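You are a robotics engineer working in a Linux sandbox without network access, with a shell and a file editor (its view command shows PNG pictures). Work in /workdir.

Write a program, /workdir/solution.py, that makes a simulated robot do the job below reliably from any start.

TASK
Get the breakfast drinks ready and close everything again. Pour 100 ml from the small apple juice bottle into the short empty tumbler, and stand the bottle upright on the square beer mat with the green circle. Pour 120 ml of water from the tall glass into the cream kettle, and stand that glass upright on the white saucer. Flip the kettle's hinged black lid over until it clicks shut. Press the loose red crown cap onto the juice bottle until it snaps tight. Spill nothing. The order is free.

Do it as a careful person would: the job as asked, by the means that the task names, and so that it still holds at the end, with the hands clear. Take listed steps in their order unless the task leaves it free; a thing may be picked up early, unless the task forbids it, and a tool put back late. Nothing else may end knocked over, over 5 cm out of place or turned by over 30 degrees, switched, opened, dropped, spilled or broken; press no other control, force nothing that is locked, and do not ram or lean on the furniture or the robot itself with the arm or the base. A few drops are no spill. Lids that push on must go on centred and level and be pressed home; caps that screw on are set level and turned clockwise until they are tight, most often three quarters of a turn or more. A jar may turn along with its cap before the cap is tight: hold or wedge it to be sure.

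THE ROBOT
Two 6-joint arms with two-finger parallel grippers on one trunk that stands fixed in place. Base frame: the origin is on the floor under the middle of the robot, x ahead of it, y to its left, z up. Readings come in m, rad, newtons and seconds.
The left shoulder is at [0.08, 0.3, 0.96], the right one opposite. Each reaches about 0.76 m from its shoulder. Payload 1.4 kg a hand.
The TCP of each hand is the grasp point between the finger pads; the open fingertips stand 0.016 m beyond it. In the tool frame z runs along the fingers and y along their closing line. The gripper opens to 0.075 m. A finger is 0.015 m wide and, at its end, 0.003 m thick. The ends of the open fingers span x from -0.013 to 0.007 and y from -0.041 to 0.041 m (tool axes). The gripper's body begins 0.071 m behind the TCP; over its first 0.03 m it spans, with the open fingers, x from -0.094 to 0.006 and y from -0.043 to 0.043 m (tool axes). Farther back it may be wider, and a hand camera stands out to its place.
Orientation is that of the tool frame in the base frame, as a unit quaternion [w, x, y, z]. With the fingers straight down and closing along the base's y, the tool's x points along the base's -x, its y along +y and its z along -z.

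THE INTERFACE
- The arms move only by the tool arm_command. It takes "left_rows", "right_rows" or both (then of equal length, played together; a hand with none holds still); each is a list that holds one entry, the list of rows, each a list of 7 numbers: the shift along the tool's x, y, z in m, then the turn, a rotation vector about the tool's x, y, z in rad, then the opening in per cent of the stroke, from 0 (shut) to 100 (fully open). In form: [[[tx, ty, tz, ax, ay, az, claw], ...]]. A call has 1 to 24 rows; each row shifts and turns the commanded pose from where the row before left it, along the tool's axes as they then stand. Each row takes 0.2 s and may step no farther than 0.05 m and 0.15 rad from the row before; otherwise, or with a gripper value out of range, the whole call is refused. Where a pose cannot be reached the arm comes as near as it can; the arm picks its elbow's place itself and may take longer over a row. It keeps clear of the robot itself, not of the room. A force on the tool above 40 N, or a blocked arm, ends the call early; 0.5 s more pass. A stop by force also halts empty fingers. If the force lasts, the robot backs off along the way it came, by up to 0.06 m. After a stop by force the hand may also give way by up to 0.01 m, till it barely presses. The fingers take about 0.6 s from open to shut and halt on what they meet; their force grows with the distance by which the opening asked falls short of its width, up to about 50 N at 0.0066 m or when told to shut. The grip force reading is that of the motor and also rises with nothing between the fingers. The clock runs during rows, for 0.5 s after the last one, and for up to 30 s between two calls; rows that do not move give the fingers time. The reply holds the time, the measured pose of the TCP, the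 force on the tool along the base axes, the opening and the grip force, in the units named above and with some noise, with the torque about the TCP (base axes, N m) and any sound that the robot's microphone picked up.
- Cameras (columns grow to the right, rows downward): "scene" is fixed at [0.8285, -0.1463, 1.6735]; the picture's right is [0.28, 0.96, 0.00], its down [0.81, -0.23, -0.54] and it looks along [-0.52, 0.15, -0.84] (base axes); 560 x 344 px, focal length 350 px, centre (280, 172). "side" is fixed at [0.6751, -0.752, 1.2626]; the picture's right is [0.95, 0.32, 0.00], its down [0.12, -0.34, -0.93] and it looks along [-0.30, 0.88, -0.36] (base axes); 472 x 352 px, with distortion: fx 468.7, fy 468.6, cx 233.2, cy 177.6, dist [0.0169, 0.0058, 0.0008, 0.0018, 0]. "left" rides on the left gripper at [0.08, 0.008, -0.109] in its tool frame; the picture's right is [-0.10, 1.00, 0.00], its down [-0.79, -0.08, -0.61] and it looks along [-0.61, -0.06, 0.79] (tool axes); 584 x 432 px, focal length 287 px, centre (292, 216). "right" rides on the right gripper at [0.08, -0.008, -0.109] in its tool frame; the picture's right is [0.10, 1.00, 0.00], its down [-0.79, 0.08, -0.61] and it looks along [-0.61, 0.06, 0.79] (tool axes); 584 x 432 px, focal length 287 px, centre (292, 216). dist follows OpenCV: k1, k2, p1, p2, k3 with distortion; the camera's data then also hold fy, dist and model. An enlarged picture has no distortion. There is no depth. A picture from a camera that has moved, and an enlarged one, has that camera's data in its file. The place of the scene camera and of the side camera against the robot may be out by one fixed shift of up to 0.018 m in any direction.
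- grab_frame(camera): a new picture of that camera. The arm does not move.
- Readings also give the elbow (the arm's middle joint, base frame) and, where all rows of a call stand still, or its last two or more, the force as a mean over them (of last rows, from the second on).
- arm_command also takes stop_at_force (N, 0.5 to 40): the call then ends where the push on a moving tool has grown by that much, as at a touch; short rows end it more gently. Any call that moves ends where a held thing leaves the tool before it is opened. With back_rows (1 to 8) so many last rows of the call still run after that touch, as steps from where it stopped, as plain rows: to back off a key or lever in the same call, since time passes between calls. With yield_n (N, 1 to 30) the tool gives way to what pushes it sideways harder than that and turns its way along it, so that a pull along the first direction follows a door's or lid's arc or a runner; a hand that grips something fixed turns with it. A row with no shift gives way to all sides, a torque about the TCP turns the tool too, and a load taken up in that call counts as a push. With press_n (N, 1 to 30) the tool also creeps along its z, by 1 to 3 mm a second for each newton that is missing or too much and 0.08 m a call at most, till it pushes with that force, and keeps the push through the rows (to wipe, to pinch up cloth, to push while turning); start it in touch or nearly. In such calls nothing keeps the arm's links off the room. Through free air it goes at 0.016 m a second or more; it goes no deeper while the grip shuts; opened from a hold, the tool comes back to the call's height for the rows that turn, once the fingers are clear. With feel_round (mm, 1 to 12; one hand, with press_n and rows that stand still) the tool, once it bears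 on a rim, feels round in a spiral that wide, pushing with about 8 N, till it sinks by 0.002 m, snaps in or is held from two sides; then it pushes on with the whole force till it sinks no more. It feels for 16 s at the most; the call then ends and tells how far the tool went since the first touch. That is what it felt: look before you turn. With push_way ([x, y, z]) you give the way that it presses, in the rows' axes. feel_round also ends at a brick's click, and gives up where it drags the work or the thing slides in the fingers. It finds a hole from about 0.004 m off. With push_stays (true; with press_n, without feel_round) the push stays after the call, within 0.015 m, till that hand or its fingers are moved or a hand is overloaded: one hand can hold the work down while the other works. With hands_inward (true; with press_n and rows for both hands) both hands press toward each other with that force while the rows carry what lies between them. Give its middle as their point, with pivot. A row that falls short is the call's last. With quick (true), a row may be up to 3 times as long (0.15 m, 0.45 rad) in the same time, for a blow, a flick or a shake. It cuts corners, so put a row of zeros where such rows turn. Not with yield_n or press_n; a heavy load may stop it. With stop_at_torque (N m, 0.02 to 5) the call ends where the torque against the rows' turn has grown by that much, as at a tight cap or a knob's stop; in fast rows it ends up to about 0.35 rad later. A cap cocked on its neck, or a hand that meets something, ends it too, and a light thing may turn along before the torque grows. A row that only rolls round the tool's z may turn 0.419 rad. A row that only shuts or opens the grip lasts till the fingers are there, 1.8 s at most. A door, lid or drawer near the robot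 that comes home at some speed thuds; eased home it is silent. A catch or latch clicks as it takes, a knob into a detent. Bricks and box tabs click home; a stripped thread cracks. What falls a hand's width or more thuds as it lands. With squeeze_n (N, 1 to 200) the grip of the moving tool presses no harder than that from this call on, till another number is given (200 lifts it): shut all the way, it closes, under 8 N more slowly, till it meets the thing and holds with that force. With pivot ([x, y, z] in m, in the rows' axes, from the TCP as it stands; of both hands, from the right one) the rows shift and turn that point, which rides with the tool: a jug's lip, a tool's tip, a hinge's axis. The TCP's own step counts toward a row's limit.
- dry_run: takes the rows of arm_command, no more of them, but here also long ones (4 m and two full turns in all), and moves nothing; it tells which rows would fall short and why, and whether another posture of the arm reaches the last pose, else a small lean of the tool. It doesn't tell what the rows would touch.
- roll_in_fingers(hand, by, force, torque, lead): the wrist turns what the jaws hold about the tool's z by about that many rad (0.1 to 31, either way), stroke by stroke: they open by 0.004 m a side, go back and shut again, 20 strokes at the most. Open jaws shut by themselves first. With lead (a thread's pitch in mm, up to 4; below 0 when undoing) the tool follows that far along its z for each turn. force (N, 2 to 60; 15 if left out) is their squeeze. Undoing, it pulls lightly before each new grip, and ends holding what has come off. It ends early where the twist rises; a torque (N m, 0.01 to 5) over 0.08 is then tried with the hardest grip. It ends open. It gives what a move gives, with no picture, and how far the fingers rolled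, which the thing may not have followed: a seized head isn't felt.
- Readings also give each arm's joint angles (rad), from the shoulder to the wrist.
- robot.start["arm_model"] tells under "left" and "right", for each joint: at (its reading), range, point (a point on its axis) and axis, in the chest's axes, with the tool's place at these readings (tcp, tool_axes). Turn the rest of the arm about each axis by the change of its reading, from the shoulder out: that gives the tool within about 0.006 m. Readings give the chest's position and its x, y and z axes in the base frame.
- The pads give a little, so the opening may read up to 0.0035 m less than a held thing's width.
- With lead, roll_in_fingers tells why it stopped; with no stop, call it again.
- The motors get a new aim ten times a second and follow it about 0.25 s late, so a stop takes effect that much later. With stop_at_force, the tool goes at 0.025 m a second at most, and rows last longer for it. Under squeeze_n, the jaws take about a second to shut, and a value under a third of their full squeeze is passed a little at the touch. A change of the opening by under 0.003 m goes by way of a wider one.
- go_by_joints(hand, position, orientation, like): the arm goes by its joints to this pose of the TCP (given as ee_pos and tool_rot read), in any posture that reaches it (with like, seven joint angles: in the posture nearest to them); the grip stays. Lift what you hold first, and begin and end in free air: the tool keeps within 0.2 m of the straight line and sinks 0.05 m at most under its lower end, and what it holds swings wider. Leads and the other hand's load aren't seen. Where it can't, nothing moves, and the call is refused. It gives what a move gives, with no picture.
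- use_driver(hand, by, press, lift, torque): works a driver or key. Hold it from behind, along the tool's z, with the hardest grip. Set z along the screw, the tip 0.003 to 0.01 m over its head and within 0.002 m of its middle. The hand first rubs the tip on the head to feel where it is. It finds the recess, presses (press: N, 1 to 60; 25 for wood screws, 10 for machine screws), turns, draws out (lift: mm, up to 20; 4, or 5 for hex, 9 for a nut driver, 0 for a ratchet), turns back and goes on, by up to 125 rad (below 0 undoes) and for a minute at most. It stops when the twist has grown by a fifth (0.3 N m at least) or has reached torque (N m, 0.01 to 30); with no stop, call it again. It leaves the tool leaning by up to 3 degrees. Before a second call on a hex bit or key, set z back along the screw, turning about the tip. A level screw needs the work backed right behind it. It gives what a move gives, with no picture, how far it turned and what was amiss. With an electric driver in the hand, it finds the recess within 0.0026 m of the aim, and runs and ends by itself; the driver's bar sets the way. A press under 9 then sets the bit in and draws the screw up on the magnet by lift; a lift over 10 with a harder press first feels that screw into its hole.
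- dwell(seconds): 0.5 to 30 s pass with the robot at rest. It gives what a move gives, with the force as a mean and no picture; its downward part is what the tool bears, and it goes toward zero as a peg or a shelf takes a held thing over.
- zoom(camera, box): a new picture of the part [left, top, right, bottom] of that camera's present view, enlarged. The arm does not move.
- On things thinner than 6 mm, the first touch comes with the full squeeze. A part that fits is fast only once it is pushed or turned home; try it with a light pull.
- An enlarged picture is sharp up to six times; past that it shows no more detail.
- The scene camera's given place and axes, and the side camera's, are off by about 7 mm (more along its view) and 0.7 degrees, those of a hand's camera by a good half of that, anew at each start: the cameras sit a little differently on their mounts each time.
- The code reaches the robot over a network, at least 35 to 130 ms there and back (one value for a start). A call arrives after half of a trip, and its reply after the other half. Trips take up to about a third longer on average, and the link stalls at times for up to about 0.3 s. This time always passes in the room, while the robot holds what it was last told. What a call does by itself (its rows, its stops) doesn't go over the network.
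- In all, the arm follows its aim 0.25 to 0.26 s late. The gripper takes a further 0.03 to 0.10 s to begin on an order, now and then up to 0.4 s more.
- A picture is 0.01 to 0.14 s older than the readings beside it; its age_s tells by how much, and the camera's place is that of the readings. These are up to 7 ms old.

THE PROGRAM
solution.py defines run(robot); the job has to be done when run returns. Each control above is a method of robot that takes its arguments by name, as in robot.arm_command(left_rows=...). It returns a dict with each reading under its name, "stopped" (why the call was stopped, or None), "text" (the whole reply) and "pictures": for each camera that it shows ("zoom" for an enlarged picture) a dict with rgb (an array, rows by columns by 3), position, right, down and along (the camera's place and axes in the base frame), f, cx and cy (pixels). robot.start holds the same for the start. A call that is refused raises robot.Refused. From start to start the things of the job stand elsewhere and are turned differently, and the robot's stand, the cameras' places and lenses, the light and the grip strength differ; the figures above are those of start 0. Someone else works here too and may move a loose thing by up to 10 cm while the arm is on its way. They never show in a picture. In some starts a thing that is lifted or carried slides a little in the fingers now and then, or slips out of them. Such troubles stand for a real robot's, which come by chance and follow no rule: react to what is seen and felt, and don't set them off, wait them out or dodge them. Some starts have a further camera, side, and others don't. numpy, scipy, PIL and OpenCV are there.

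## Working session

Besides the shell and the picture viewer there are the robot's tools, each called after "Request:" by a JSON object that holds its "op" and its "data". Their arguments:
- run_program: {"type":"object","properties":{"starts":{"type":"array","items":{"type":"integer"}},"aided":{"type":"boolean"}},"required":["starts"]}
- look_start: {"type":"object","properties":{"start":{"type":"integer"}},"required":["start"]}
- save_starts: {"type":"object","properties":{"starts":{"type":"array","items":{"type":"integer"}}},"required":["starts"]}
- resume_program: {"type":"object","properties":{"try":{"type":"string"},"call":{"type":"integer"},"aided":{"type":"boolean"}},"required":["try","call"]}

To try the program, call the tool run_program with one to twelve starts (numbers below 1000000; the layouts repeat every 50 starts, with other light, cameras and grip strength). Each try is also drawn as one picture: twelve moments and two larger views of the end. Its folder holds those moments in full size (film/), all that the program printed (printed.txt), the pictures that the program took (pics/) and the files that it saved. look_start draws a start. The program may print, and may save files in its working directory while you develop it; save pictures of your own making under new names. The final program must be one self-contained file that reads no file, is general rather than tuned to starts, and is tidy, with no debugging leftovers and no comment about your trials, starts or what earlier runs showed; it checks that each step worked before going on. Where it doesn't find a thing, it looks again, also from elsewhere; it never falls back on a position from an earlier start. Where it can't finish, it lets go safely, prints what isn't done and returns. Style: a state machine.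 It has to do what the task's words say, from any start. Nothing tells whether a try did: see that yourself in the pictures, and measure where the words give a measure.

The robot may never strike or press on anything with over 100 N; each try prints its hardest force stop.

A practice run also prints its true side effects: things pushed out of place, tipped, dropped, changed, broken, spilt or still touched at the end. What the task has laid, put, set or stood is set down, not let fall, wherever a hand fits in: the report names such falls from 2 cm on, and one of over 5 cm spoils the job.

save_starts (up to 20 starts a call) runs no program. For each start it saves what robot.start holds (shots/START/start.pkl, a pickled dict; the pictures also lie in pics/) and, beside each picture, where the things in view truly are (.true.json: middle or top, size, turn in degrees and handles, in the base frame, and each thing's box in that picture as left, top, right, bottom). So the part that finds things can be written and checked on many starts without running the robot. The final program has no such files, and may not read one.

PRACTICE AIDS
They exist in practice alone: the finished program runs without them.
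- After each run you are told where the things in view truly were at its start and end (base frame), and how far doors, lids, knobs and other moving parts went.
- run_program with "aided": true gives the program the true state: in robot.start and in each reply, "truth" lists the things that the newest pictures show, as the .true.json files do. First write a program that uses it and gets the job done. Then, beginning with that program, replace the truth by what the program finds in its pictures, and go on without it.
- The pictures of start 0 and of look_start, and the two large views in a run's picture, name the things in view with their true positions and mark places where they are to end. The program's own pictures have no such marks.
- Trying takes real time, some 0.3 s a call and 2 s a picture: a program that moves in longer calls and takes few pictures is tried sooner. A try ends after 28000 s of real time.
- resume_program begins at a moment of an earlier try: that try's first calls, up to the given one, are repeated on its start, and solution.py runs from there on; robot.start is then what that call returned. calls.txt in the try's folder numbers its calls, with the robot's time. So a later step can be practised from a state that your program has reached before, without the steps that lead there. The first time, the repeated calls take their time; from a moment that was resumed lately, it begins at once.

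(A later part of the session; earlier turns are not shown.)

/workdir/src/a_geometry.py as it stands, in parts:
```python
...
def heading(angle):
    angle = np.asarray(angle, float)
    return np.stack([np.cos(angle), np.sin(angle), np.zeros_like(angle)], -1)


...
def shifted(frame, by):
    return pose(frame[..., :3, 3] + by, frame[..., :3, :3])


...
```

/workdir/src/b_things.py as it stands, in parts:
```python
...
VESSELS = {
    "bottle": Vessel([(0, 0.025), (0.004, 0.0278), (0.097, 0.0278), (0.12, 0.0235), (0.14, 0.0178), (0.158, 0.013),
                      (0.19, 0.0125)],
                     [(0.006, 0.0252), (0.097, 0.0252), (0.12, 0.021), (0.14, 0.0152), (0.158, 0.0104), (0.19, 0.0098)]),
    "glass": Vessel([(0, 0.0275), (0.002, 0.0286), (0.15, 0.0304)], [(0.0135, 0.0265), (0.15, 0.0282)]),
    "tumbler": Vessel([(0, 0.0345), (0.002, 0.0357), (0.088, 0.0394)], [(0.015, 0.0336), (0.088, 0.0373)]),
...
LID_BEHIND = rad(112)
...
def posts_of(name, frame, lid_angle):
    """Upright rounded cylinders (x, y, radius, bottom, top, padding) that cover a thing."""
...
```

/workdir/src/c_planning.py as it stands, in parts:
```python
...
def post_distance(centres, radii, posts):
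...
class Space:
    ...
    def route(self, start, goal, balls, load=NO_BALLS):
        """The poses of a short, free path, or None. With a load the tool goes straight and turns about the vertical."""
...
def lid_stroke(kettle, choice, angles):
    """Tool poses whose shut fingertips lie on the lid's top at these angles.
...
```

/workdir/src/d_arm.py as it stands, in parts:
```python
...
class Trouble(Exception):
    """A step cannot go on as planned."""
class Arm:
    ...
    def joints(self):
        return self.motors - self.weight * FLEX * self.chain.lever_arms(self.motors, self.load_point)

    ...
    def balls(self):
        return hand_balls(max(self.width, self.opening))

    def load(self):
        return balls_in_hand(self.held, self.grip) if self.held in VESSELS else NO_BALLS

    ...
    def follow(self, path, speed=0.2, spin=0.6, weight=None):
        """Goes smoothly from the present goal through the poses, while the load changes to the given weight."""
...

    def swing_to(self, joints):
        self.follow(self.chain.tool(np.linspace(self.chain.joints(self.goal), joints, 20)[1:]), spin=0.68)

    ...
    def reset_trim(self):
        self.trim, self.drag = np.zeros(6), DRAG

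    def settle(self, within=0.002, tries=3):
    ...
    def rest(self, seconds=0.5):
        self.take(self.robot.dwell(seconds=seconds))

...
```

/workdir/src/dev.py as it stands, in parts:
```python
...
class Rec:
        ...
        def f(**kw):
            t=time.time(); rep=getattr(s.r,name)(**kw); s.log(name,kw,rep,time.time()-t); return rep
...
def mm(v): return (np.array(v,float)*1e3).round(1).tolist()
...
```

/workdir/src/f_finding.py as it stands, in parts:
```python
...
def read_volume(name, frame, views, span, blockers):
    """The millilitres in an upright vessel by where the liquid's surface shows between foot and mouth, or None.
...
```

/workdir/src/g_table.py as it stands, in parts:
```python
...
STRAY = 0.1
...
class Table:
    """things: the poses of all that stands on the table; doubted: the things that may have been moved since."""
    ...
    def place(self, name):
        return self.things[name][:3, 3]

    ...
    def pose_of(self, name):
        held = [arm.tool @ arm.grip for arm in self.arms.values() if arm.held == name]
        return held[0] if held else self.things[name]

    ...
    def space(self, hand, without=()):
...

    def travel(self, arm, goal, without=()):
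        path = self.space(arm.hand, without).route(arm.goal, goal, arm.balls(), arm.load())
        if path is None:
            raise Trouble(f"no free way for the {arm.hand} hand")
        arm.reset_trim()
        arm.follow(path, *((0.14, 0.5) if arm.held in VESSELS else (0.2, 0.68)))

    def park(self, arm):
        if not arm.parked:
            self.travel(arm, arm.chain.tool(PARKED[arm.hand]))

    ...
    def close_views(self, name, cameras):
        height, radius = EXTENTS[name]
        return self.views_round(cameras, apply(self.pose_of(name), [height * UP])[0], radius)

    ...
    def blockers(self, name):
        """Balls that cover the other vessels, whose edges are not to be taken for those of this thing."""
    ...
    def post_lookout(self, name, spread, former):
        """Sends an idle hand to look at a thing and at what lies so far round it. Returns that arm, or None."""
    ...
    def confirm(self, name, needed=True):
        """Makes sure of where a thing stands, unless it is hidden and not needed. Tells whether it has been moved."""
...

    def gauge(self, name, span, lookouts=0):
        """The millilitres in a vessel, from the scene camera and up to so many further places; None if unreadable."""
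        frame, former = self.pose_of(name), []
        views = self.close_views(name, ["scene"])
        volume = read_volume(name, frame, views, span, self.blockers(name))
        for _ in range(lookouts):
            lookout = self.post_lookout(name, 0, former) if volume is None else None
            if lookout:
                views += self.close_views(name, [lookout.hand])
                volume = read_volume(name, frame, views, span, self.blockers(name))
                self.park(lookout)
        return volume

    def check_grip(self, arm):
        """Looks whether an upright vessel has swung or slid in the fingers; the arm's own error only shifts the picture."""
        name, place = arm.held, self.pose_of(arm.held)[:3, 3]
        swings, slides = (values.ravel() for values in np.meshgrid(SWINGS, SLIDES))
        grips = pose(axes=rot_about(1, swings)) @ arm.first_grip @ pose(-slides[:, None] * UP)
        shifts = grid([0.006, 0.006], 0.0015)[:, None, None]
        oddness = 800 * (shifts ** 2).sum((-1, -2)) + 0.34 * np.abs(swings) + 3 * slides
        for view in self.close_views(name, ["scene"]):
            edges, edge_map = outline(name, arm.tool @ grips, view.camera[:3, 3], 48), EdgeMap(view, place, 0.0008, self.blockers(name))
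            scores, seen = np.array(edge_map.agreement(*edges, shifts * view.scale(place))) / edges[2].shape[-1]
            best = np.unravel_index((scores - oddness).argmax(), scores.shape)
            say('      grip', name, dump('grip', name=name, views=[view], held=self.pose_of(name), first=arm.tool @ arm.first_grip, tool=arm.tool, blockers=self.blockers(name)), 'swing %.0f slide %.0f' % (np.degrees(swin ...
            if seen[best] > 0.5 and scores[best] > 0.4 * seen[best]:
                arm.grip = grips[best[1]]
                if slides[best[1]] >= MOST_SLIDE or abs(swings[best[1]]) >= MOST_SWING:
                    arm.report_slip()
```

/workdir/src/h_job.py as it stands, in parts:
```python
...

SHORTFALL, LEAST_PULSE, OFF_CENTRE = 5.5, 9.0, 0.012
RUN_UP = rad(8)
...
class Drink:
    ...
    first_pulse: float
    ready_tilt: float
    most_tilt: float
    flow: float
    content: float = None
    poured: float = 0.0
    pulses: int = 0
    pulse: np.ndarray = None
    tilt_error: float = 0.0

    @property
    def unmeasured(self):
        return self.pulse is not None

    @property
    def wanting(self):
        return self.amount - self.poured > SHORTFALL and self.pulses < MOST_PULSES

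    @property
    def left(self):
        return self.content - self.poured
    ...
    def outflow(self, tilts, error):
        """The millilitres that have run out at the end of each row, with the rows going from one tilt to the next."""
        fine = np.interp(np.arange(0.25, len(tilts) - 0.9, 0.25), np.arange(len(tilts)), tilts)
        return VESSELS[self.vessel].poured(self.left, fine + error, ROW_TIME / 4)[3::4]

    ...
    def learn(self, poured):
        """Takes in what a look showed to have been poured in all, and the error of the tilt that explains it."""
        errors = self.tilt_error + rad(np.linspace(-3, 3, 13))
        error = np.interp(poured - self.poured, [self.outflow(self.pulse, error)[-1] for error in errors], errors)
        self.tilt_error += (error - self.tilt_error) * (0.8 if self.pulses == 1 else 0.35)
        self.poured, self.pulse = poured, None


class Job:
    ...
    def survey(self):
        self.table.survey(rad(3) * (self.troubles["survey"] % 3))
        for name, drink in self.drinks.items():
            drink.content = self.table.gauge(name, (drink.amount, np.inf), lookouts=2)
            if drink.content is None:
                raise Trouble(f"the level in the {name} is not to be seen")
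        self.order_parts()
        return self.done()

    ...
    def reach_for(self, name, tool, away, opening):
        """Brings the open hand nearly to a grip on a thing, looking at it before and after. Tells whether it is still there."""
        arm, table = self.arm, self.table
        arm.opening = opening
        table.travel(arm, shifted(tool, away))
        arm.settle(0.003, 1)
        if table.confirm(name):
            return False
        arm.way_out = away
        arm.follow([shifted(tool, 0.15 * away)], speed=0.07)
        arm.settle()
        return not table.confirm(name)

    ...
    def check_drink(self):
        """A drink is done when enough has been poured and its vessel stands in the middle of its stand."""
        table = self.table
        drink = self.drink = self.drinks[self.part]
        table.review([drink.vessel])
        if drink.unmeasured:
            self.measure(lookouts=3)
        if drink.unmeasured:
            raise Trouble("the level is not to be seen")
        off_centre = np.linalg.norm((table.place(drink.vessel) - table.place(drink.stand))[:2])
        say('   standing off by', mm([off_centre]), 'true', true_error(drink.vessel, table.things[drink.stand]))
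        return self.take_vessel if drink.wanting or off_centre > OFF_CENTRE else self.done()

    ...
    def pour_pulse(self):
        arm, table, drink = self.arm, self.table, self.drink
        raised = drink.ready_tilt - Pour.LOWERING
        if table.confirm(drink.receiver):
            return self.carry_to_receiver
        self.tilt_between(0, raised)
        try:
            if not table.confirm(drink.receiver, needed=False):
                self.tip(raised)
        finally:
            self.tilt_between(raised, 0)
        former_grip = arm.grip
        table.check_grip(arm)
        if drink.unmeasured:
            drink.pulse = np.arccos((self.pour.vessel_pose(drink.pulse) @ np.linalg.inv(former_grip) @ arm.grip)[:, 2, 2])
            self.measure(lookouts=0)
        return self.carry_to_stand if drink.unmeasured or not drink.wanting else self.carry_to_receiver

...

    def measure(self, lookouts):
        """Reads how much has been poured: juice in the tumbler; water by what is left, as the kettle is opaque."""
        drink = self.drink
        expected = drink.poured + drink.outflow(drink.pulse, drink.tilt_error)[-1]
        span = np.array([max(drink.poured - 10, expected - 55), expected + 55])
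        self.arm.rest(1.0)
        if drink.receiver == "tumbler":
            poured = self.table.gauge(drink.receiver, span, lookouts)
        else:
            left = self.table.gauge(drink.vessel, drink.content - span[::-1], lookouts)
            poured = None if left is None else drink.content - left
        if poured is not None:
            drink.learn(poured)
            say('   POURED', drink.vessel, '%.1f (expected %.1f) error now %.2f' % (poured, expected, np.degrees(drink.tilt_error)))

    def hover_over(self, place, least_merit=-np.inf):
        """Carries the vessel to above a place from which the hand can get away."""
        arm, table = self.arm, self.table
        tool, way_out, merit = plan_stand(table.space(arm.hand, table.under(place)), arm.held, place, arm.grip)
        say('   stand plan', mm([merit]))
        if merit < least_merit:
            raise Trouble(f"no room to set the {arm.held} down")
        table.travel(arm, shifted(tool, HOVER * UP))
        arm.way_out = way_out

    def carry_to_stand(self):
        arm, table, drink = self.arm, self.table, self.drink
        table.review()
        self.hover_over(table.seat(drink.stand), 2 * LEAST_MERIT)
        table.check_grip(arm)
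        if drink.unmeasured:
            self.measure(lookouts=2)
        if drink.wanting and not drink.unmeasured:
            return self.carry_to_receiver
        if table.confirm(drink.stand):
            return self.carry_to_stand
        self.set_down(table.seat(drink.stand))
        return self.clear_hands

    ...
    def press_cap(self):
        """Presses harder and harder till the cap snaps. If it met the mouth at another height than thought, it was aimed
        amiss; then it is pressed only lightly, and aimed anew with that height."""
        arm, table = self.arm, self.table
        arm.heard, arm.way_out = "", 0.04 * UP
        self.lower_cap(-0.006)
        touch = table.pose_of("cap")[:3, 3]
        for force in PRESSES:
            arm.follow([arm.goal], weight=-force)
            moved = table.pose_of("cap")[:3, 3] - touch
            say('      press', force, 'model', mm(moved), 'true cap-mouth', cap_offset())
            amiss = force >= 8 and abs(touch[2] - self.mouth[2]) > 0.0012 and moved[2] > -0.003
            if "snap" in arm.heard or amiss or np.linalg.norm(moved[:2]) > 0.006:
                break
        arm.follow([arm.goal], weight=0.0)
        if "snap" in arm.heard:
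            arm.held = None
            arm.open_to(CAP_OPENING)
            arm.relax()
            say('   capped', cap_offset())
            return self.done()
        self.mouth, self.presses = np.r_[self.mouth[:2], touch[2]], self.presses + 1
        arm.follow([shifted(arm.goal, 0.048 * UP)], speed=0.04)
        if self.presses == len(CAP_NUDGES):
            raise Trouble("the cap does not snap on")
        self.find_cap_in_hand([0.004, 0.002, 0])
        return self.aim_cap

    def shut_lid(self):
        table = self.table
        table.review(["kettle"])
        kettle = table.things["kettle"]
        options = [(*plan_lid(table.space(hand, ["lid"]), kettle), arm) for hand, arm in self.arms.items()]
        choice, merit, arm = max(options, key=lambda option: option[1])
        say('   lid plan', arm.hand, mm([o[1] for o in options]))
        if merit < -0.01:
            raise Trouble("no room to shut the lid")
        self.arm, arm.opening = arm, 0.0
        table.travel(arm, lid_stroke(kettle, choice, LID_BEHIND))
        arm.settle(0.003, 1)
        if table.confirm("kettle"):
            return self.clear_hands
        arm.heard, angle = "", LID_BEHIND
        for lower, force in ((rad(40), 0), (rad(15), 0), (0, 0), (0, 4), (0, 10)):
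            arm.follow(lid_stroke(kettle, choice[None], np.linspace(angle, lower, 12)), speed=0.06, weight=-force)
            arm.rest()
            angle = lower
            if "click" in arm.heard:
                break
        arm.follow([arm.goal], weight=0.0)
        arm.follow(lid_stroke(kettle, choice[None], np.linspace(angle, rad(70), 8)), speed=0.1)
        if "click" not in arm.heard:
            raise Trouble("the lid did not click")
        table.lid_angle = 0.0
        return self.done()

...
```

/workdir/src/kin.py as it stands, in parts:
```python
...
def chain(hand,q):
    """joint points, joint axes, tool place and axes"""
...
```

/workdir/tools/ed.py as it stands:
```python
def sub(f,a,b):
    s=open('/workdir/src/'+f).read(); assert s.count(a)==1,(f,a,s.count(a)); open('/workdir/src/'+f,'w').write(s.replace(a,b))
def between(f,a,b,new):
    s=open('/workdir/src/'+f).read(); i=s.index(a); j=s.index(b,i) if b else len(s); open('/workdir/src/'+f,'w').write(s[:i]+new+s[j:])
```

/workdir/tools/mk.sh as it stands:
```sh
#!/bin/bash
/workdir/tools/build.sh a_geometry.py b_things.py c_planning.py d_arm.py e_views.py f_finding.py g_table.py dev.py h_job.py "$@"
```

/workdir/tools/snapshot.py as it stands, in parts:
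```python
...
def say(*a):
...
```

```bash
cd /workdir; mkdir -p old; cp -r src old/src_045; python3 - <<'E'
exec(open('tools/ed.py').read())
between('g_table.py','    def gauge(','    def check_grip(','''    def gauge(self, name, span, least=0, most=0):
        """The millilitres in a vessel, or None if unreadable; least and most: how many looks join the scene camera's."""
        frame, former = self.pose_of(name), []
        views = self.close_views(name, ["scene"])
        for looks in range(most + 1):
            volume = read_volume(name, frame, views, span, self.blockers(name)) if looks >= least else None
            lookout = self.post_lookout(name, 0, former) if volume is None and looks < most else None
            if lookout:
                views += self.close_views(name, [lookout.hand])
                self.park(lookout)
            elif volume is not None:
                return volume
        return None

''')
sub('h_job.py','self.table.gauge(name, (drink.amount, np.inf), lookouts=2)','self.table.gauge(name, (drink.amount, np.inf), least=1, most=3)')
sub('h_job.py','''    tilt_error: float = 0.0

    @property
    def unmeasured''','''    tilt_error: float = 0.0
    checked: bool = False

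    @property
    def unmeasured''')
sub('h_job.py','self.poured, self.pulse = poured, None','self.poured, self.pulse, self.checked = poured, None, False')
sub('h_job.py','''            self.measure(lookouts=3)
        if drink.unmeasured:
            raise Trouble("the level is not to be seen")
''','''            self.measure(looks=3)
        if drink.unmeasured:
            raise Trouble("the level is not to be seen")
        if not drink.wanting and not drink.checked:
            poured = self.read_poured(drink.poured + np.array([-45, 45]), least=2, most=3)
            say('   CHECKED', drink.vessel, poured, 'was %.1f' % drink.poured)
            drink.poured, drink.checked = drink.poured if poured is None else poured, True
''')
sub('h_job.py','self.measure(lookouts=0)','self.measure(looks=0)')
sub('h_job.py','self.measure(lookouts=2)','self.measure(looks=2)')
between('h_job.py','    def measure(','    def hover_over(','''    def read_poured(self, span, least, most):
        """How much has been poured, or None: juice as it stands in the tumbler; water, in the opaque kettle, by what is left."""
        drink = self.drink
        if drink.receiver == "tumbler":
            return self.table.gauge(drink.receiver, span, least, most)
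        left = self.table.gauge(drink.vessel, drink.content - span[::-1], least, most)
        return None if left is None else drink.content - left

    def measure(self, looks):
        """Reads the outcome of the last pulse, with up to so many looks by an idle hand."""
        drink = self.drink
        expected = drink.poured + drink.outflow(drink.pulse, drink.tilt_error)[-1]
        self.arm.rest(1.0)
        poured = self.read_poured(np.array([max(drink.poured - 10, expected - 55), expected + 55]), 0, looks)
        if poured is not None:
            drink.learn(poured)
            say('   POURED', drink.vessel, '%.1f (expected %.1f) error now %.2f' % (poured, expected, np.degrees(drink.tilt_error)))

''')
sub('h_job.py','amiss = force >= 8 and','amiss = force >= 12 and')
sub('h_job.py','SHORTFALL, LEAST_PULSE, OFF_CENTRE = 5.5, 9.0, 0.012','SHORTFALL, LEAST_PULSE, OFF_CENTRE = 6.0, 9.0, 0.012')
E
cat tools/ed.py; grep -n "def gauge" -A16 src/g_table.py; cat tools/build.sh; cat src/restore.py; cat tools/snapshot.py
```

```text
def sub(f,a,b):
    s=open('/workdir/src/'+f).read(); assert s.count(a)==1,(f,a,s.count(a)); open('/workdir/src/'+f,'w').write(s.replace(a,b))
def between(f,a,b,new):
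    s=open('/workdir/src/'+f).read(); i=s.index(a); j=s.index(b,i) if b else len(s); open('/workdir/src/'+f,'w').write(s[:i]+new+s[j:])
209:    def gauge(self, name, span, least=0, most=0):
210-        """The millilitres in a vessel, or None if unreadable; least and most: how many looks join the scene camera's."""
211-        frame, former = self.pose_of(name), []
212-        views = self.close_views(name, ["scene"])
213-        for looks in range(most + 1):
214-            volume = read_volume(name, frame, views, span, self.blockers(name)) if looks >= least else None
215-            lookout = self.post_lookout(name, 0, former) if volume is None and looks < most else None
216-            if lookout:
217-                views += self.close_views(name, [lookout.hand])
218-                self.park(lookout)
219-            elif volume is not None:
220-                return volume
221-        return None
222-
223-    def check_grip(self, arm):
224-        """Looks whether an upright vessel has swung or slid in the fingers; the arm's own error only shifts the picture."""
225-        name, place = arm.held, self.pose_of(arm.held)[:3, 3]
#!/bin/bash
cd /workdir/src; cat "$@" > /workdir/solution.py; python3 -m py_compile /workdir/solution.py


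def restore(robot,name):
    S=pickle.load(open('/workdir/snaps/%s.pkl'%name,'rb')); TRUE.update(S['true'])
    J=Job.__new__(Job); pics=robot.start.setdefault('pictures',{})
    for c,v in S['lenses'].items():
        pics.setdefault(c,dict(rgb=v['rgb'],right=v['given'][:3,0],down=v['given'][:3,1],along=v['given'][:3,2],position=v['given'][:3,3],f=v['focal'],cx=v['centre'][0]+0.5,cy=v['centre'][1]+0.5))
    J.__init__(robot); T=J.table; T.rig=Rig(*S['rig']); vars(T).update(S['table']); vars(J).update(S['job'])
    for c,v in S['lenses'].items(): vars(T.lenses[c]).update(v)
    for h,a in S['arms'].items(): vars(J.arms[h]).update(a); J.arms[h].chain=T.rig.chains[h]
    for n,d in S['drinks'].items(): vars(J.drinks[n]).update(d)
    J.arm=J.arms[S['arm']]; J.drink=J.drinks.get(S['drink'])
    if S['pour']: J.pour=Pour(J.drink,*S['pour'])
    return J
# snapshot.py RUN CALL TAG : replays a try offline and saves the job's state where say(TAG...) comes at that call
import sys,os,pickle,tempfile,types,gc
sys.path.insert(0,'/workdir/tools')
from runio import load
import numpy as np
from PIL import Image
run,call,tag=sys.argv[1],int(sys.argv[2]),sys.argv[3]
L=load(run); os.chdir(tempfile.mkdtemp())
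def rep(i):
    r=dict(L[i][2]); r['pictures']={c:dict(p,rgb=np.array(Image.open(p['file']).convert('RGB'))) for c,p in r['pictures'].items()}; return r
class Replay:
    class Refused(Exception): pass
    def __init__(s): s.start=rep(0); s.i=0
    def __getattr__(s,name):
        def f(**kw):
            s.i+=1; assert L[s.i][0]==name,(s.i,L[s.i][0],name); return rep(s.i)
        return f
M=types.ModuleType('solution'); sys.modules['solution']=M
exec(compile(open('/workdir/runs/%s/solution.py'%run).read(),'solution','exec'),vars(M))
def say(*a):
    if len(M.LOG)-1==call and tag in ' '.join(map(str,a)):
        J=[o for o in gc.get_objects() if isinstance(o,M.Job)][0]; T=J.table
        S=dict(arms={h:{k:v for k,v in vars(x).items() if k not in ('robot','chain','nominal')} for h,x in J.arms.items()},
               rig=(T.rig.home,T.rig.values),table={k:getattr(T,k) for k in ('things','doubted','lid_angle','far')},
               lenses={c:dict(vars(v)) for c,v in T.lenses.items()},
               drinks={n:{k:getattr(d,k) for k in ('content','poured','pulses','peak','tilt_error')} for n,d in J.drinks.items()},
               job={k:getattr(J,k) for k in ('to_do','part','troubles','presses','source','mouth')},arm=J.arm.hand,drink=J.drink and J.drink.vessel,
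               pour=J.pour and (J.pour.place,J.pour.choice,J.pour.merit),true=dict(M.TRUE))
        os.makedirs('/workdir/snaps',exist_ok=True); pickle.dump(S,open('/workdir/snaps/%s_%d.pkl'%(run,call),'wb')); print('saved',a[:3]); os._exit(0)
M.say=say
M.run(Replay())
```

```bash
cd /workdir; grep -n "travel(" src/[gh]_*.py | cut -c1-140; python3 - <<'E'
exec(open('tools/ed.py').read())
between('g_table.py','    def travel(','    def park(','''    def way(self, arm, goal):
        path = self.space(arm.hand).route(arm.goal, goal, arm.balls(), arm.load())
        if path is None:
            raise Trouble(f"no free way for the {arm.hand} hand")
        return path

    def travel(self, arm, goal):
        arm.travel(self.way(arm, goal))

    def approach(self, arm, goal, name):
        """Takes a hand near a thing, with a halt before it could hit the thing had that strayed. Tells whether it has."""
        path = self.way(arm, goal)
        posts = [[x, y, radius + STRAY, *rest] for x, y, radius, *rest in posts_of(name, self.things[name], self.lid_angle)]
        halt = (post_distance(*arm.chain.balls(arm.chain.joints(path), arm.balls()), posts) < 0).argmax()
        if halt > 1:
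            arm.travel(path[:halt])
            if self.confirm(name, needed=False):
                return True
        arm.travel(path[halt:] if halt > 1 else path)
        arm.settle(0.003, 1)
        return self.confirm(name)

''')
sub('d_arm.py','''    def swing_to(self, joints):''','''    def travel(self, path):
        self.reset_trim()
        self.follow(path, *((0.14, 0.5) if self.held in VESSELS else (0.2, 0.68)))

    def swing_to(self, joints):''')
sub('h_job.py','''        table.travel(arm, shifted(tool, away))
        arm.settle(0.003, 1)
        if table.confirm(name):
            return False
''','''        if table.approach(arm, shifted(tool, away), name):
            return False
''')
sub('h_job.py','''        table.travel(arm, lid_stroke(kettle, choice, LID_BEHIND))
        arm.settle(0.003, 1)
        if table.confirm("kettle"):
''','''        if table.approach(arm, lid_stroke(kettle, choice, LID_BEHIND), "kettle"):
''')
E
cat > src/stray.py <<'E'


STRAYS={('check_drink','bottle'):'bottle',('carry_to_receiver','bottle'):'tumbler',('carry_to_stand','bottle'):'mat',('take_cap','cap'):'cap',
        ('check_drink','glass'):'glass',('carry_to_receiver','glass'):'kettle',('carry_to_stand','glass'):'saucer',('shut_lid','lid'):'kettle'}
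RADII={'bottle':.03,'tumbler':.04,'mat':.06,'cap':.015,'glass':.03,'kettle':.09,'saucer':.06}
_review=Table.review
def review(self,needed=()):
    import sys
    r=_review(self,needed); f=sys._getframe(1); key=(f.f_code.co_name,f.f_locals['self'].part)
    if not hasattr(self,'rng'):
        self.rng=np.random.default_rng(int(self.place('cap')[0]*1e4)); self.keys=[list(STRAYS)[i] for i in self.rng.permutation(8)[:5]]
    if key in self.keys:
        self.keys.remove(key); name=STRAYS[key]
        for _ in range(200):
            a=self.rng.uniform(-np.pi,np.pi); d=self.rng.uniform(0.03,0.1); p=self.place(name)+d*heading(a)
            if 0.3<p[0]<0.7 and all(np.linalg.norm((p-self.place(o))[:2])>RADII[name]+RADII[o]+0.02 for o in self.things if o!=name):
                say('   ### STRAY',name,key,mm(d*heading(a))); self.things[name]=shifted(self.things[name],d*heading(a)); break
    return r
Table.review=review
E
tools/mk.sh stray.py && grep -n "take_vessel(self)" -A6 src/h_job.py
```

```text
src/g_table.py:55:    def travel(self, arm, goal, without=()):
src/g_table.py:64:            self.travel(arm, arm.chain.tool(PARKED[arm.hand]))
src/g_table.py:165:                self.travel(arm, tool)
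src/h_job.py:169:        table.travel(arm, shifted(tool, away))
src/h_job.py:272:        table.travel(arm, self.pouring_tools([0])[0])
src/h_job.py:331:        table.travel(arm, shifted(tool, HOVER * UP))
src/h_job.py:396:        table.travel(arm, shifted(tool, 0.045 * UP))
src/h_job.py:471:        table.travel(arm, lid_stroke(kettle, choice, LID_BEHIND))
src/h_job.py:504:            table.travel(arm, shifted(plan_cap(table.space(arm.hand), self.source, arm.grip)[0], 0.05 * UP))
227:    def take_vessel(self):
228-        table, drink, name = self.table, self.drink, self.part
229-        if drink.wanting:
230-            table.confirm(drink.receiver)
231-        merit, hand, grip = plan_transfer(table, drink)
232-        say('   plan', name, hand, mm([merit]), mm(np.linalg.inv(grip)[:3, 3]), 'pitch %.0f' % np.degrees(np.arcsin(-grip[2, 2])))
233-        if merit < LEAST_MERIT:
```

Request:
{"op": "run_program", "data": {"starts": [50,52,54,57,58,60,61,63], "aided": true}}

```text
start 50: the program ran to its end; ended at 470 s after 355 calls; force stops 0; side effects: none; picture: runs/046_start50/film.png
truly, at the start (base frame, m): apple juice bottle middle [0.604, 0.117, 0.841], turned -54.0 degrees; whisky tumbler middle [0.471, 0.176, 0.79], turned 65.0 degrees; beer mat middle [0.256, 0.205, 0.747], turned -73.0 degrees; highball glass middle [0.52, -0.016, 0.821], turned -1.0 degrees; kettle middle [0.508, -0.222, 0.844], turned -166.0 degrees; left saucer middle [0.282, -0.064, 0.753], turned 93.0 degrees; kettle lid middle [0.488, -0.227, 1.002], turned to 81.8 degrees (shut 0.0, open 82.0); kettle switch middle [0.462, -0.134, 0.768], turned to 0.0 degrees (shut 0.0, open 14.0); crown cap middle [0.3, 0.06, 0.75], turned 90.0 degrees; table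 menu middle [0.77, 0.14, 0.816], turned -90.0 degrees
truly, at the end (base frame, m): apple juice bottle middle [0.254, 0.207, 0.843], turned -9.0 degrees; whisky tumbler middle [0.471, 0.176, 0.79], turned 65.0 degrees; beer mat middle [0.256, 0.205, 0.747], turned -73.0 degrees; highball glass middle [0.28, -0.058, 0.827], turned 59.0 degrees; kettle middle [0.508, -0.222, 0.844], turned -166.0 degrees; left saucer middle [0.282, -0.064, 0.753], turned 93.0 degrees; kettle lid middle [0.536, -0.215, 0.945], turned to -0.0 degrees (shut 0.0, open 82.0); crown cap middle [0.254, 0.207, 0.938], turned 23.0 degrees
truly, parts that move: kettle lid turns from 0 (shut) to 82 (open) degrees: 81.8 at the start, -0 to 81.8 on the way, -0 at the end; kettle switch turns from 0 (shut) to 14 (open) degrees: 0 at the start, 0 to 0 on the way, 0 at the end
All done.
Poured 102 ml of 100 ml into the tumbler.
Poured 125 ml of 120 ml into the kettle.

start 52: the program ran to its end; ended at 461 s after 363 calls; force stops 0; side effects: none; picture: runs/046_start52/film.png
truly, at the start (base frame, m): apple juice bottle middle [0.693, 0.192, 0.841], turned 73.0 degrees; whisky tumbler middle [0.512, 0.363, 0.79], turned 78.0 degrees; beer mat middle [0.359, 0.298, 0.747], turned -54.0 degrees; highball glass middle [0.482, -0.016, 0.821], turned 136.0 degrees; kettle middle [0.656, -0.026, 0.844], turned 80.0 degrees; left saucer middle [0.33, 0.043, 0.753], turned 162.0 degrees; kettle lid middle [0.659, -0.005, 1.002], turned to 81.8 degrees (shut 0.0, open 82.0); crown cap middle [0.35, 0.16, 0.75], turned 90.0 degrees; table menu middle [0.82, 0.24, 0.816], turned -90.0 degrees
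truly, at the end (base frame, m): apple juice bottle middle [0.358, 0.297, 0.843], turned 42.0 degrees; whisky tumbler middle [0.512, 0.363, 0.79], turned 78.0 degrees; beer mat middle [0.359, 0.298, 0.747], turned -54.0 degrees; highball glass middle [0.328, 0.049, 0.827], turned 172.0 degrees; kettle middle [0.656, -0.026, 0.844], turned 80.0 degrees; left saucer middle [0.33, 0.043, 0.753], turned 162.0 degrees; kettle lid middle [0.65, -0.054, 0.945], turned to -0.0 degrees (shut 0.0, open 82.0); crown cap middle [0.358, 0.297, 0.938], turned 21.0 degrees
truly, parts that move: kettle lid turns from 0 (shut) to 82 (open) degrees: 81.8 at the start, -0 to 81.8 on the way, -0 at the end; kettle switch turns from 0 (shut) to 14 (open) degrees: 0 at the start, 0 to 0 on the way, 0 at the end
All done.
Poured 102 ml of 100 ml into the tumbler.
Poured 122 ml of 120 ml into the kettle.

start 54: the program ran to its end; ended at 422 s after 334 calls; force stops 0; side effects: none; picture: runs/046_start54/film.png
truly, at the start (base frame, m): apple juice bottle middle [0.662, 0.174, 0.841], turned -105.0 degrees; whisky tumbler middle [0.779, 0.357, 0.79], turned -105.0 degrees; beer mat middle [0.466, 0.363, 0.747], turned -87.0 degrees; highball glass middle [0.531, 0.093, 0.821], turned -111.0 degrees; kettle middle [0.623, -0.1, 0.844], turned -94.0 degrees; left saucer middle [0.376, -0.077, 0.753], turned 61.0 degrees; kettle lid middle [0.622, -0.122, 1.002], turned to 81.8 degrees (shut 0.0, open 82.0); crown cap middle [0.4, 0.16, 0.75], turned 90.0 degrees; kettle switch middle [0.525, -0.118, 0.768], turned to 0.0 degrees (shut 0.0, open 14.0)
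truly, at the end (base frame, m): apple juice bottle middle [0.463, 0.366, 0.843], turned -84.0 degrees; whisky tumbler middle [0.779, 0.357, 0.79], turned -105.0 degrees; beer mat middle [0.466, 0.363, 0.747], turned -87.0 degrees; highball glass middle [0.375, -0.08, 0.827], turned -157.0 degrees; kettle middle [0.623, -0.1, 0.844], turned -94.0 degrees; left saucer middle [0.376, -0.077, 0.753], turned 61.0 degrees; kettle lid middle [0.625, -0.072, 0.945], turned to -0.0 degrees (shut 0.0, open 82.0); crown cap middle [0.463, 0.366, 0.938], turned 119.0 degrees
truly, parts that move: kettle lid turns from 0 (shut) to 82 (open) degrees: 81.8 at the start, -0 to 81.8 on the way, -0 at the end; kettle switch turns from 0 (shut) to 14 (open) degrees: 0 at the start, 0 to 0 on the way, 0 at the end
All done.
Poured 96 ml of 100 ml into the tumbler.
Poured 123 ml of 120 ml into the kettle.

start 57: the program ran to its end; ended at 496 s after 384 calls; force stops 0; side effects: none; picture: runs/046_start57/film.png
truly, at the start (base frame, m): apple juice bottle middle [0.581, 0.233, 0.841], turned 47.0 degrees; whisky tumbler middle [0.777, 0.165, 0.79], turned 159.0 degrees; beer mat middle [0.382, 0.214, 0.747], turned 30.0 degrees; highball glass middle [0.515, 0.091, 0.821], turned 120.0 degrees; kettle middle [0.591, -0.15, 0.844], turned -174.0 degrees; left saucer middle [0.366, -0.145, 0.753], turned -170.0 degrees; kettle lid middle [0.569, -0.153, 1.002], turned to 81.8 degrees (shut 0.0, open 82.0); crown cap middle [0.4, 0.11, 0.75], turned 90.0 degrees; kettle switch middle [0.557, -0.056, 0.768], turned to 0.0 degrees (shut 0.0, open 14.0)
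truly, at the end (base frame, m): apple juice bottle middle [0.383, 0.214, 0.843], turned 16.0 degrees; whisky tumbler middle [0.777, 0.165, 0.79], turned 159.0 degrees; beer mat middle [0.382, 0.214, 0.747], turned 30.0 degrees; highball glass middle [0.374, -0.149, 0.828], turned 74.0 degrees; kettle middle [0.591, -0.15, 0.844], turned -174.0 degrees; left saucer middle [0.366, -0.145, 0.753], turned -170.0 degrees; kettle lid middle [0.619, -0.148, 0.945], turned to -0.0 degrees (shut 0.0, open 82.0); crown cap middle [0.383, 0.214, 0.938], turned -30.0 degrees
truly, parts that move: kettle lid turns from 0 (shut) to 82 (open) degrees: 81.8 at the start, -0 to 81.8 on the way, -0 at the end; kettle switch turns from 0 (shut) to 14 (open) degrees: 0 at the start, 0 to 0 on the way, 0 at the end
Trouble with the cap: no room to handle the cap
All done.
Poured 100 ml of 100 ml into the tumbler.
Poured 124 ml of 120 ml into the kettle.

start 58: the program ran to its end; ended at 584 s after 423 calls; force stops 0; side effects: none; picture: runs/046_start58/film.png
truly, at the start (base frame, m): apple juice bottle middle [0.673, 0.133, 0.841], turned -159.0 degrees; whisky tumbler middle [0.628, 0.272, 0.79], turned 112.0 degrees; beer mat middle [0.421, 0.262, 0.747], turned 117.0 degrees; highball glass middle [0.395, -0.008, 0.821], turned 30.0 degrees; kettle middle [0.595, -0.08, 0.844], turned 90.0 degrees; left saucer middle [0.431, -0.208, 0.753], turned -103.0 degrees; kettle lid middle [0.594, -0.058, 1.002], turned to 81.8 degrees (shut 0.0, open 82.0); crown cap middle [0.4, 0.11, 0.75], turned 90.0 degrees; kettle switch middle [0.691, -0.055, 0.768], turned to 0.0 degrees (shut 0.0, open 14.0)
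truly, at the end (base frame, m): apple juice bottle middle [0.423, 0.265, 0.843], turned -175.0 degrees; whisky tumbler middle [0.628, 0.272, 0.79], turned 112.0 degrees; beer mat middle [0.421, 0.262, 0.747], turned 117.0 degrees; highball glass middle [0.435, -0.212, 0.827], turned -42.0 degrees; kettle middle [0.595, -0.08, 0.844], turned 90.0 degrees; left saucer middle [0.431, -0.208, 0.753], turned -103.0 degrees; kettle lid middle [0.594, -0.108, 0.945], turned to -0.0 degrees (shut 0.0, open 82.0); crown cap middle [0.423, 0.265, 0.938], turned -10.0 degrees
truly, parts that move: kettle lid turns from 0 (shut) to 82 (open) degrees: 81.8 at the start, -0 to 81.8 on the way, -0 at the end; kettle switch turns from 0 (shut) to 14 (open) degrees: 0 at the start, 0 to 0 on the way, 0 at the end
All done.
Poured 98 ml of 100 ml into the tumbler.
Poured 120 ml of 120 ml into the kettle.

start 60: the program ran to its end; ended at 474 s after 392 calls; force stops 0; side effects: none; picture: runs/046_start60/film.png
truly, at the start (base frame, m): apple juice bottle middle [0.501, 0.098, 0.841], turned 13.0 degrees; whisky tumbler middle [0.545, 0.238, 0.79], turned 32.0 degrees; beer mat middle [0.347, 0.276, 0.747], turned -132.0 degrees; highball glass middle [0.291, 0.014, 0.821], turned -136.0 degrees; kettle middle [0.61, -0.106, 0.844], turned 1.0 degrees; left saucer middle [0.373, -0.167, 0.753], turned 25.0 degrees; kettle lid middle [0.632, -0.105, 1.002], turned to 81.8 degrees (shut 0.0, open 82.0); crown cap middle [0.3, 0.11, 0.75], turned 90.0 degrees; kettle switch middle [0.636, -0.202, 0.768], turned to 0.0 degrees (shut 0.0, open 14.0); table menu middle [0.77, 0.19, 0.816], turned -90.0 degrees
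truly, at the end (base frame, m): apple juice bottle middle [0.35, 0.277, 0.843], turned 39.0 degrees; whisky tumbler middle [0.545, 0.238, 0.79], turned 32.0 degrees; beer mat middle [0.347, 0.276, 0.747], turned -132.0 degrees; highball glass middle [0.375, -0.174, 0.828], turned 124.0 degrees; kettle middle [0.61, -0.106, 0.844], turned 1.0 degrees; left saucer middle [0.373, -0.167, 0.753], turned 25.0 degrees; kettle lid middle [0.582, -0.105, 0.945], turned to -0.0 degrees (shut 0.0, open 82.0); crown cap middle [0.35, 0.277, 0.938], turned 129.0 degrees
truly, parts that move: kettle lid turns from 0 (shut) to 82 (open) degrees: 81.8 at the start, -0 to 81.8 on the way, -0 at the end; kettle switch turns from 0 (shut) to 14 (open) degrees: 0 at the start, 0 to 0 on the way, 0 at the end
Trouble with the bottle: no room to pour into the tumbler
All done.
Poured 103 ml of 100 ml into the tumbler.
Poured 121 ml of 120 ml into the kettle.

start 61: the program ran to its end; ended at 469 s after 361 calls; force stops 0; side effects: none; picture: runs/046_start61/film.png
truly, at the start (base frame, m): apple juice bottle middle [0.638, 0.044, 0.841], turned 31.0 degrees; whisky tumbler middle [0.649, 0.308, 0.79], turned -167.0 degrees; beer mat middle [0.405, 0.301, 0.747], turned 19.0 degrees; highball glass middle [0.461, 0.061, 0.821], turned 103.0 degrees; kettle middle [0.6, -0.177, 0.844], turned -11.0 degrees; left saucer middle [0.331, -0.001, 0.753], turned 154.0 degrees; kettle lid middle [0.621, -0.181, 1.002], turned to 81.8 degrees (shut 0.0, open 82.0); crown cap middle [0.35, 0.11, 0.75], turned 90.0 degrees; kettle switch middle [0.604, -0.277, 0.768], turned to 0.0 degrees (shut 0.0, open 14.0); table menu middle [0.82, 0.19, 0.816], turned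 -90.0 degrees
truly, at the end (base frame, m): apple juice bottle middle [0.403, 0.303, 0.843], turned 81.0 degrees; whisky tumbler middle [0.649, 0.308, 0.79], turned -167.0 degrees; beer mat middle [0.405, 0.301, 0.747], turned 19.0 degrees; highball glass middle [0.332, -0.006, 0.827], turned 76.0 degrees; kettle middle [0.6, -0.177, 0.844], turned -11.0 degrees; left saucer middle [0.331, -0.001, 0.753], turned 154.0 degrees; kettle lid middle [0.572, -0.171, 0.945], turned to -0.0 degrees (shut 0.0, open 82.0); crown cap middle [0.403, 0.303, 0.938], turned 175.0 degrees
truly, parts that move: kettle lid turns from 0 (shut) to 82 (open) degrees: 81.8 at the start, -0 to 81.8 on the way, -0 at the end; kettle switch turns from 0 (shut) to 14 (open) degrees: 0 at the start, 0 to 0 on the way, 0 at the end
All done.
Poured 101 ml of 100 ml into the tumbler.
Poured 120 ml of 120 ml into the kettle.

start 63: the program ran to its end; ended at 523 s after 377 calls; force stops 0; side effects: none; picture: runs/046_start63/film.png
truly, at the start (base frame, m): apple juice bottle middle [0.606, 0.21, 0.841], turned -89.0 degrees; whisky tumbler middle [0.715, 0.199, 0.79], turned -40.0 degrees; beer mat middle [0.308, 0.374, 0.747], turned -29.0 degrees; highball glass middle [0.524, 0.154, 0.821], turned 105.0 degrees; kettle middle [0.6, -0.09, 0.844], turned -8.0 degrees; left saucer middle [0.369, -0.012, 0.753], turned -141.0 degrees; kettle lid middle [0.622, -0.093, 1.002], turned to 81.8 degrees (shut 0.0, open 82.0); crown cap middle [0.35, 0.16, 0.75], turned 90.0 degrees; kettle switch middle [0.61, -0.189, 0.768], turned to 0.0 degrees (shut 0.0, open 14.0); table menu middle [0.82, 0.24, 0.816], turned -90.0 degrees
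truly, at the end (base frame, m): apple juice bottle middle [0.309, 0.378, 0.843], turned -9.0 degrees; whisky tumbler middle [0.715, 0.199, 0.79], turned -40.0 degrees; beer mat middle [0.308, 0.374, 0.747], turned -29.0 degrees; highball glass middle [0.369, -0.01, 0.827], turned 141.0 degrees; kettle middle [0.6, -0.09, 0.844], turned -8.0 degrees; left saucer middle [0.369, -0.012, 0.753], turned -141.0 degrees; kettle lid middle [0.572, -0.086, 0.945], turned to -0.0 degrees (shut 0.0, open 82.0); crown cap middle [0.309, 0.378, 0.938], turned 135.0 degrees
truly, parts that move: kettle lid turns from 0 (shut) to 82 (open) degrees: 81.8 at the start, -0 to 81.8 on the way, -0 at the end; kettle switch turns from 0 (shut) to 14 (open) degrees: 0 at the start, 0 to 0 on the way, 0 at the end
All done.
Poured 98 ml of 100 ml into the tumbler.
Poured 116 ml of 120 ml into the kettle.
```

```bash
cd /workdir; for r in runs/046_*; do echo "== $r"; grep -E "STRAY|found |TROUBLE|CHECKED|POURED|MOVED (beer|left|whisky|kettle )" $r/out.txt | sed -E 's/ +/ /g; s/\(expected/(e/; s/error now.*//' | cut -c1-95; done
```

```text
== runs/046_start50
[49] ### STRAY glass ('check_drink', 'glass') [-8.2, -34.6, 0.0]
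[60] found glass q 0.63 seen 5.26
[87] ### STRAY kettle ('carry_to_receiver', 'glass') [-19.6, -25.2, 0.0]
[94] found kettle q 0.69 seen 3.70
[111] POURED glass 90.9 (e 90.0) 
[130] POURED glass 122.9 (e 120.0) 
[133] ### STRAY saucer ('carry_to_stand', 'glass') [49.1, -43.4, 0.0]
[141] found saucer q 0.90 seen 2.73
[171] CHECKED glass 124.6162066387657 was 122.9
[210] ### STRAY tumbler ('carry_to_receiver', 'bottle') [-22.3, 75.9, 0.0]
[217] found tumbler q 0.71 seen 1.65
[242] POURED bottle 72.2 (e 72.0) 
[267] POURED bottle 101.6 (e 100.0) 
[291] CHECKED bottle 101.63732054388502 was 101.6
[296] ### STRAY cap ('take_cap', 'cap') [20.2, 52.4, 0.0]
[306] found cap q 0.83 seen 6.00
== runs/046_start52
[71] ### STRAY tumbler ('carry_to_receiver', 'bottle') [54.3, 15.3, 0.0]
[78] found tumbler q 0.62 seen 3.41
[96] POURED bottle 65.6 (e 72.0) 
[114] POURED bottle 104.5 (e 100.0) 
[117] ### STRAY mat ('carry_to_stand', 'bottle') [52.2, -51.0, 0.0]
[126] found mat q 0.88 seen 2.56
[155] CHECKED bottle 101.63732054388502 was 104.5
[200] ### STRAY glass ('check_drink', 'glass') [-65.6, -38.6, 0.0]
[212] found glass q 0.60 seen 5.07
[238] ### STRAY kettle ('carry_to_receiver', 'glass') [36.9, 51.9, 0.0]
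[245] found kettle q 0.65 seen 3.12
[256] found kettle q 0.57 seen 2.68
[271] ### STRAY saucer ('carry_to_stand', 'glass') [41.3, 5.8, 0.0]
[275] POURED glass 94.4 (e 90.0) 
[285] found kettle q 0.59 seen 2.68
[307] POURED glass 122.4 (e 120.0) 
[313] found saucer q 0.91 seen 3.58
[341] CHECKED glass 121.82975637491859 was 122.4
== runs/046_start54
[65] ### STRAY kettle ('carry_to_receiver', 'glass') [39.2, -29.8, 0.0]
[72] found kettle q 0.54 seen 3.87
[89] POURED glass 100.7 (e 90.0) 
[108] POURED glass 123.5 (e 120.0) 
[111] ### STRAY saucer ('carry_to_stand', 'glass') [30.5, -38.7, 0.0]
[119] found saucer q 0.89 seen 2.73
[147] CHECKED glass 122.96779035569236 was 123.5
[151] ### STRAY kettle ('shut_lid', 'lid') [-74.6, 22.4, 0.0]
[160] found kettle q 0.57 seen 4.62
[201] ### STRAY tumbler ('carry_to_receiver', 'bottle') [-91.5, 19.2, 0.0]
[209] found tumbler q 0.60 seen 4.00
[227] POURED bottle 73.1 (e 72.0) 
[245] POURED bottle 97.8 (e 100.0) 
[248] ### STRAY mat ('carry_to_stand', 'bottle') [57.1, -54.0, 0.0]
[256] found mat q 0.92 seen 3.27
[286] CHECKED bottle 95.87913872682775 was 97.8
== runs/046_start57
[47] ### STRAY bottle ('check_drink', 'bottle') [-43.4, -37.5, 0.0]
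[57] found bottle q 0.67 seen 4.79
[99] POURED bottle 75.9 (e 72.0) 
[117] POURED bottle 100.7 (e 100.0) 
[120] ### STRAY mat ('carry_to_stand', 'bottle') [63.9, 23.6, 0.0]
[129] found mat q 0.89 seen 2.98
[160] CHECKED bottle 99.7151443335624 was 100.7
[165] ### STRAY cap ('take_cap', 'cap') [26.9, 20.1, 0.0]
[165] TROUBLE Trouble('no room to handle the cap') 
[171] found cap q 0.79 seen 2.92
[242] ### STRAY glass ('check_drink', 'glass') [-7.6, 56.0, 0.0]
[253] found glass q 0.64 seen 4.71
[283] ### STRAY kettle ('carry_to_receiver', 'glass') [20.6, 35.6, 0.0]
[291] found kettle q 0.74 seen 4.00
[309] POURED glass 89.7 (e 90.0) 
[328] POURED glass 122.9 (e 120.0) 
[353] found glass q 0.68 seen 4.00
[361] CHECKED glass 124.04815402364595 was 122.9
== runs/046_start58
[71] ### STRAY tumbler ('carry_to_receiver', 'bottle') [36.8, -56.4, 0.0]
[79] found tumbler q 0.61 seen 3.28
[98] POURED bottle 72.2 (e 72.0) 
[116] POURED bottle 98.8 (e 100.0) 
[119] ### STRAY mat ('carry_to_stand', 'bottle') [0.9, 31.7, 0.0]
[127] found mat q 0.87 seen 3.56
[157] CHECKED bottle 97.79575106628911 was 98.8
[205] ### STRAY glass ('check_drink', 'glass') [-34.1, 13.2, 0.0]
[217] found glass q 0.54 seen 4.48
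[252] found kettle q 0.56 seen 2.37
[263] found kettle q 0.56 seen 2.38
[278] ### STRAY saucer ('carry_to_stand', 'glass') [34.0, -41.9, 0.0]
[287] POURED glass 99.5 (e 90.0) 
[297] found kettle q 0.56 seen 2.38
[336] found saucer q 0.85 seen 1.98
[377] POURED glass 120.6 (e 120.0) 
[386] CHECKED glass 120.03961101046795 was 120.6
[390] ### STRAY kettle ('shut_lid', 'lid') [48.4, -5.9, 0.0]
[399] found kettle q 0.72 seen 4.63
== runs/046_start60
[47] ### STRAY glass ('check_drink', 'glass') [45.8, -29.1, 0.0]
[56] found glass q 0.67 seen 4.07
[94] POURED glass 89.1 (e 90.0) 
[113] POURED glass 119.5 (e 120.0) 
[116] ### STRAY saucer ('carry_to_stand', 'glass') [-32.2, 61.9, 0.0]
[124] found saucer q 0.90 seen 3.50
[154] CHECKED glass 120.63606534662932 was 119.5
[158] ### STRAY kettle ('shut_lid', 'lid') [29.0, -39.8, 0.0]
[165] found kettle q 0.64 seen 3.89
[209] ### STRAY tumbler ('carry_to_receiver', 'bottle') [23.5, 25.2, 0.0]
[209] TROUBLE Trouble('no room to pour into the tumbler') 
[227] found tumbler q 0.73 seen 4.00
[274] POURED bottle 78.8 (e 72.0) 
[299] POURED bottle 101.6 (e 100.0) 
[324] CHECKED bottle 102.59959946283877 was 101.6
[329] ### STRAY cap ('take_cap', 'cap') [32.6, -75.5, 0.0]
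[339] found cap q 0.80 seen 3.29
== runs/046_start61
[50] ### STRAY glass ('check_drink', 'glass') [84.2, 14.1, 0.0]
[61] found glass q 0.50 seen 4.11
[86] ### STRAY kettle ('carry_to_receiver', 'glass') [-27.2, -13.0, 0.0]
[93] found kettle q 0.72 seen 2.75
[110] POURED glass 94.3 (e 90.0) 
[129] POURED glass 120.6 (e 120.0) 
[132] ### STRAY saucer ('carry_to_stand', 'glass') [-19.0, -25.3, 0.0]
[140] found saucer q 0.75 seen 2.85
[168] CHECKED glass 120.06704835624244 was 120.6
[172] ### STRAY kettle ('shut_lid', 'lid') [57.1, -0.3, 0.0]
[183] found kettle q 0.59 seen 2.80
[200] found kettle q 0.69 seen 2.66
[211] ### STRAY bottle ('check_drink', 'bottle') [58.6, -52.9, 0.0]
[221] found bottle q 0.57 seen 4.12
[263] POURED bottle 75.0 (e 72.0) 
[281] POURED bottle 100.7 (e 100.0) 
[308] CHECKED bottle 100.6760583967079 was 100.7
== runs/046_start63
[52] ### STRAY glass ('check_drink', 'glass') [-84.2, -2.8, 0.0]
[63] found glass q 0.57 seen 5.10
[102] POURED glass 94.9 (e 90.0) 
[121] POURED glass 115.5 (e 120.0) 
[124] ### STRAY saucer ('carry_to_stand', 'glass') [32.2, -11.5, 0.0]
[132] found saucer q 0.85 seen 3.17
[160] CHECKED glass 115.50948114023807 was 115.5
[177] ### STRAY bottle ('check_drink', 'bottle') [-23.7, 42.0, 0.0]
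[188] found bottle q 0.59 seen 5.97
[218] ### STRAY tumbler ('carry_to_receiver', 'bottle') [-45.0, 53.2, 0.0]
[226] found tumbler q 0.72 seen 3.33
[256] POURED bottle 69.3 (e 72.0) 
[286] POURED bottle 97.8 (e 100.0) 
[310] CHECKED bottle 97.79575106628911 was 97.8
[315] ### STRAY cap ('take_cap', 'cap') [20.3, -33.6, 0.0]
[325] found cap q 0.83 seen 6.00
```

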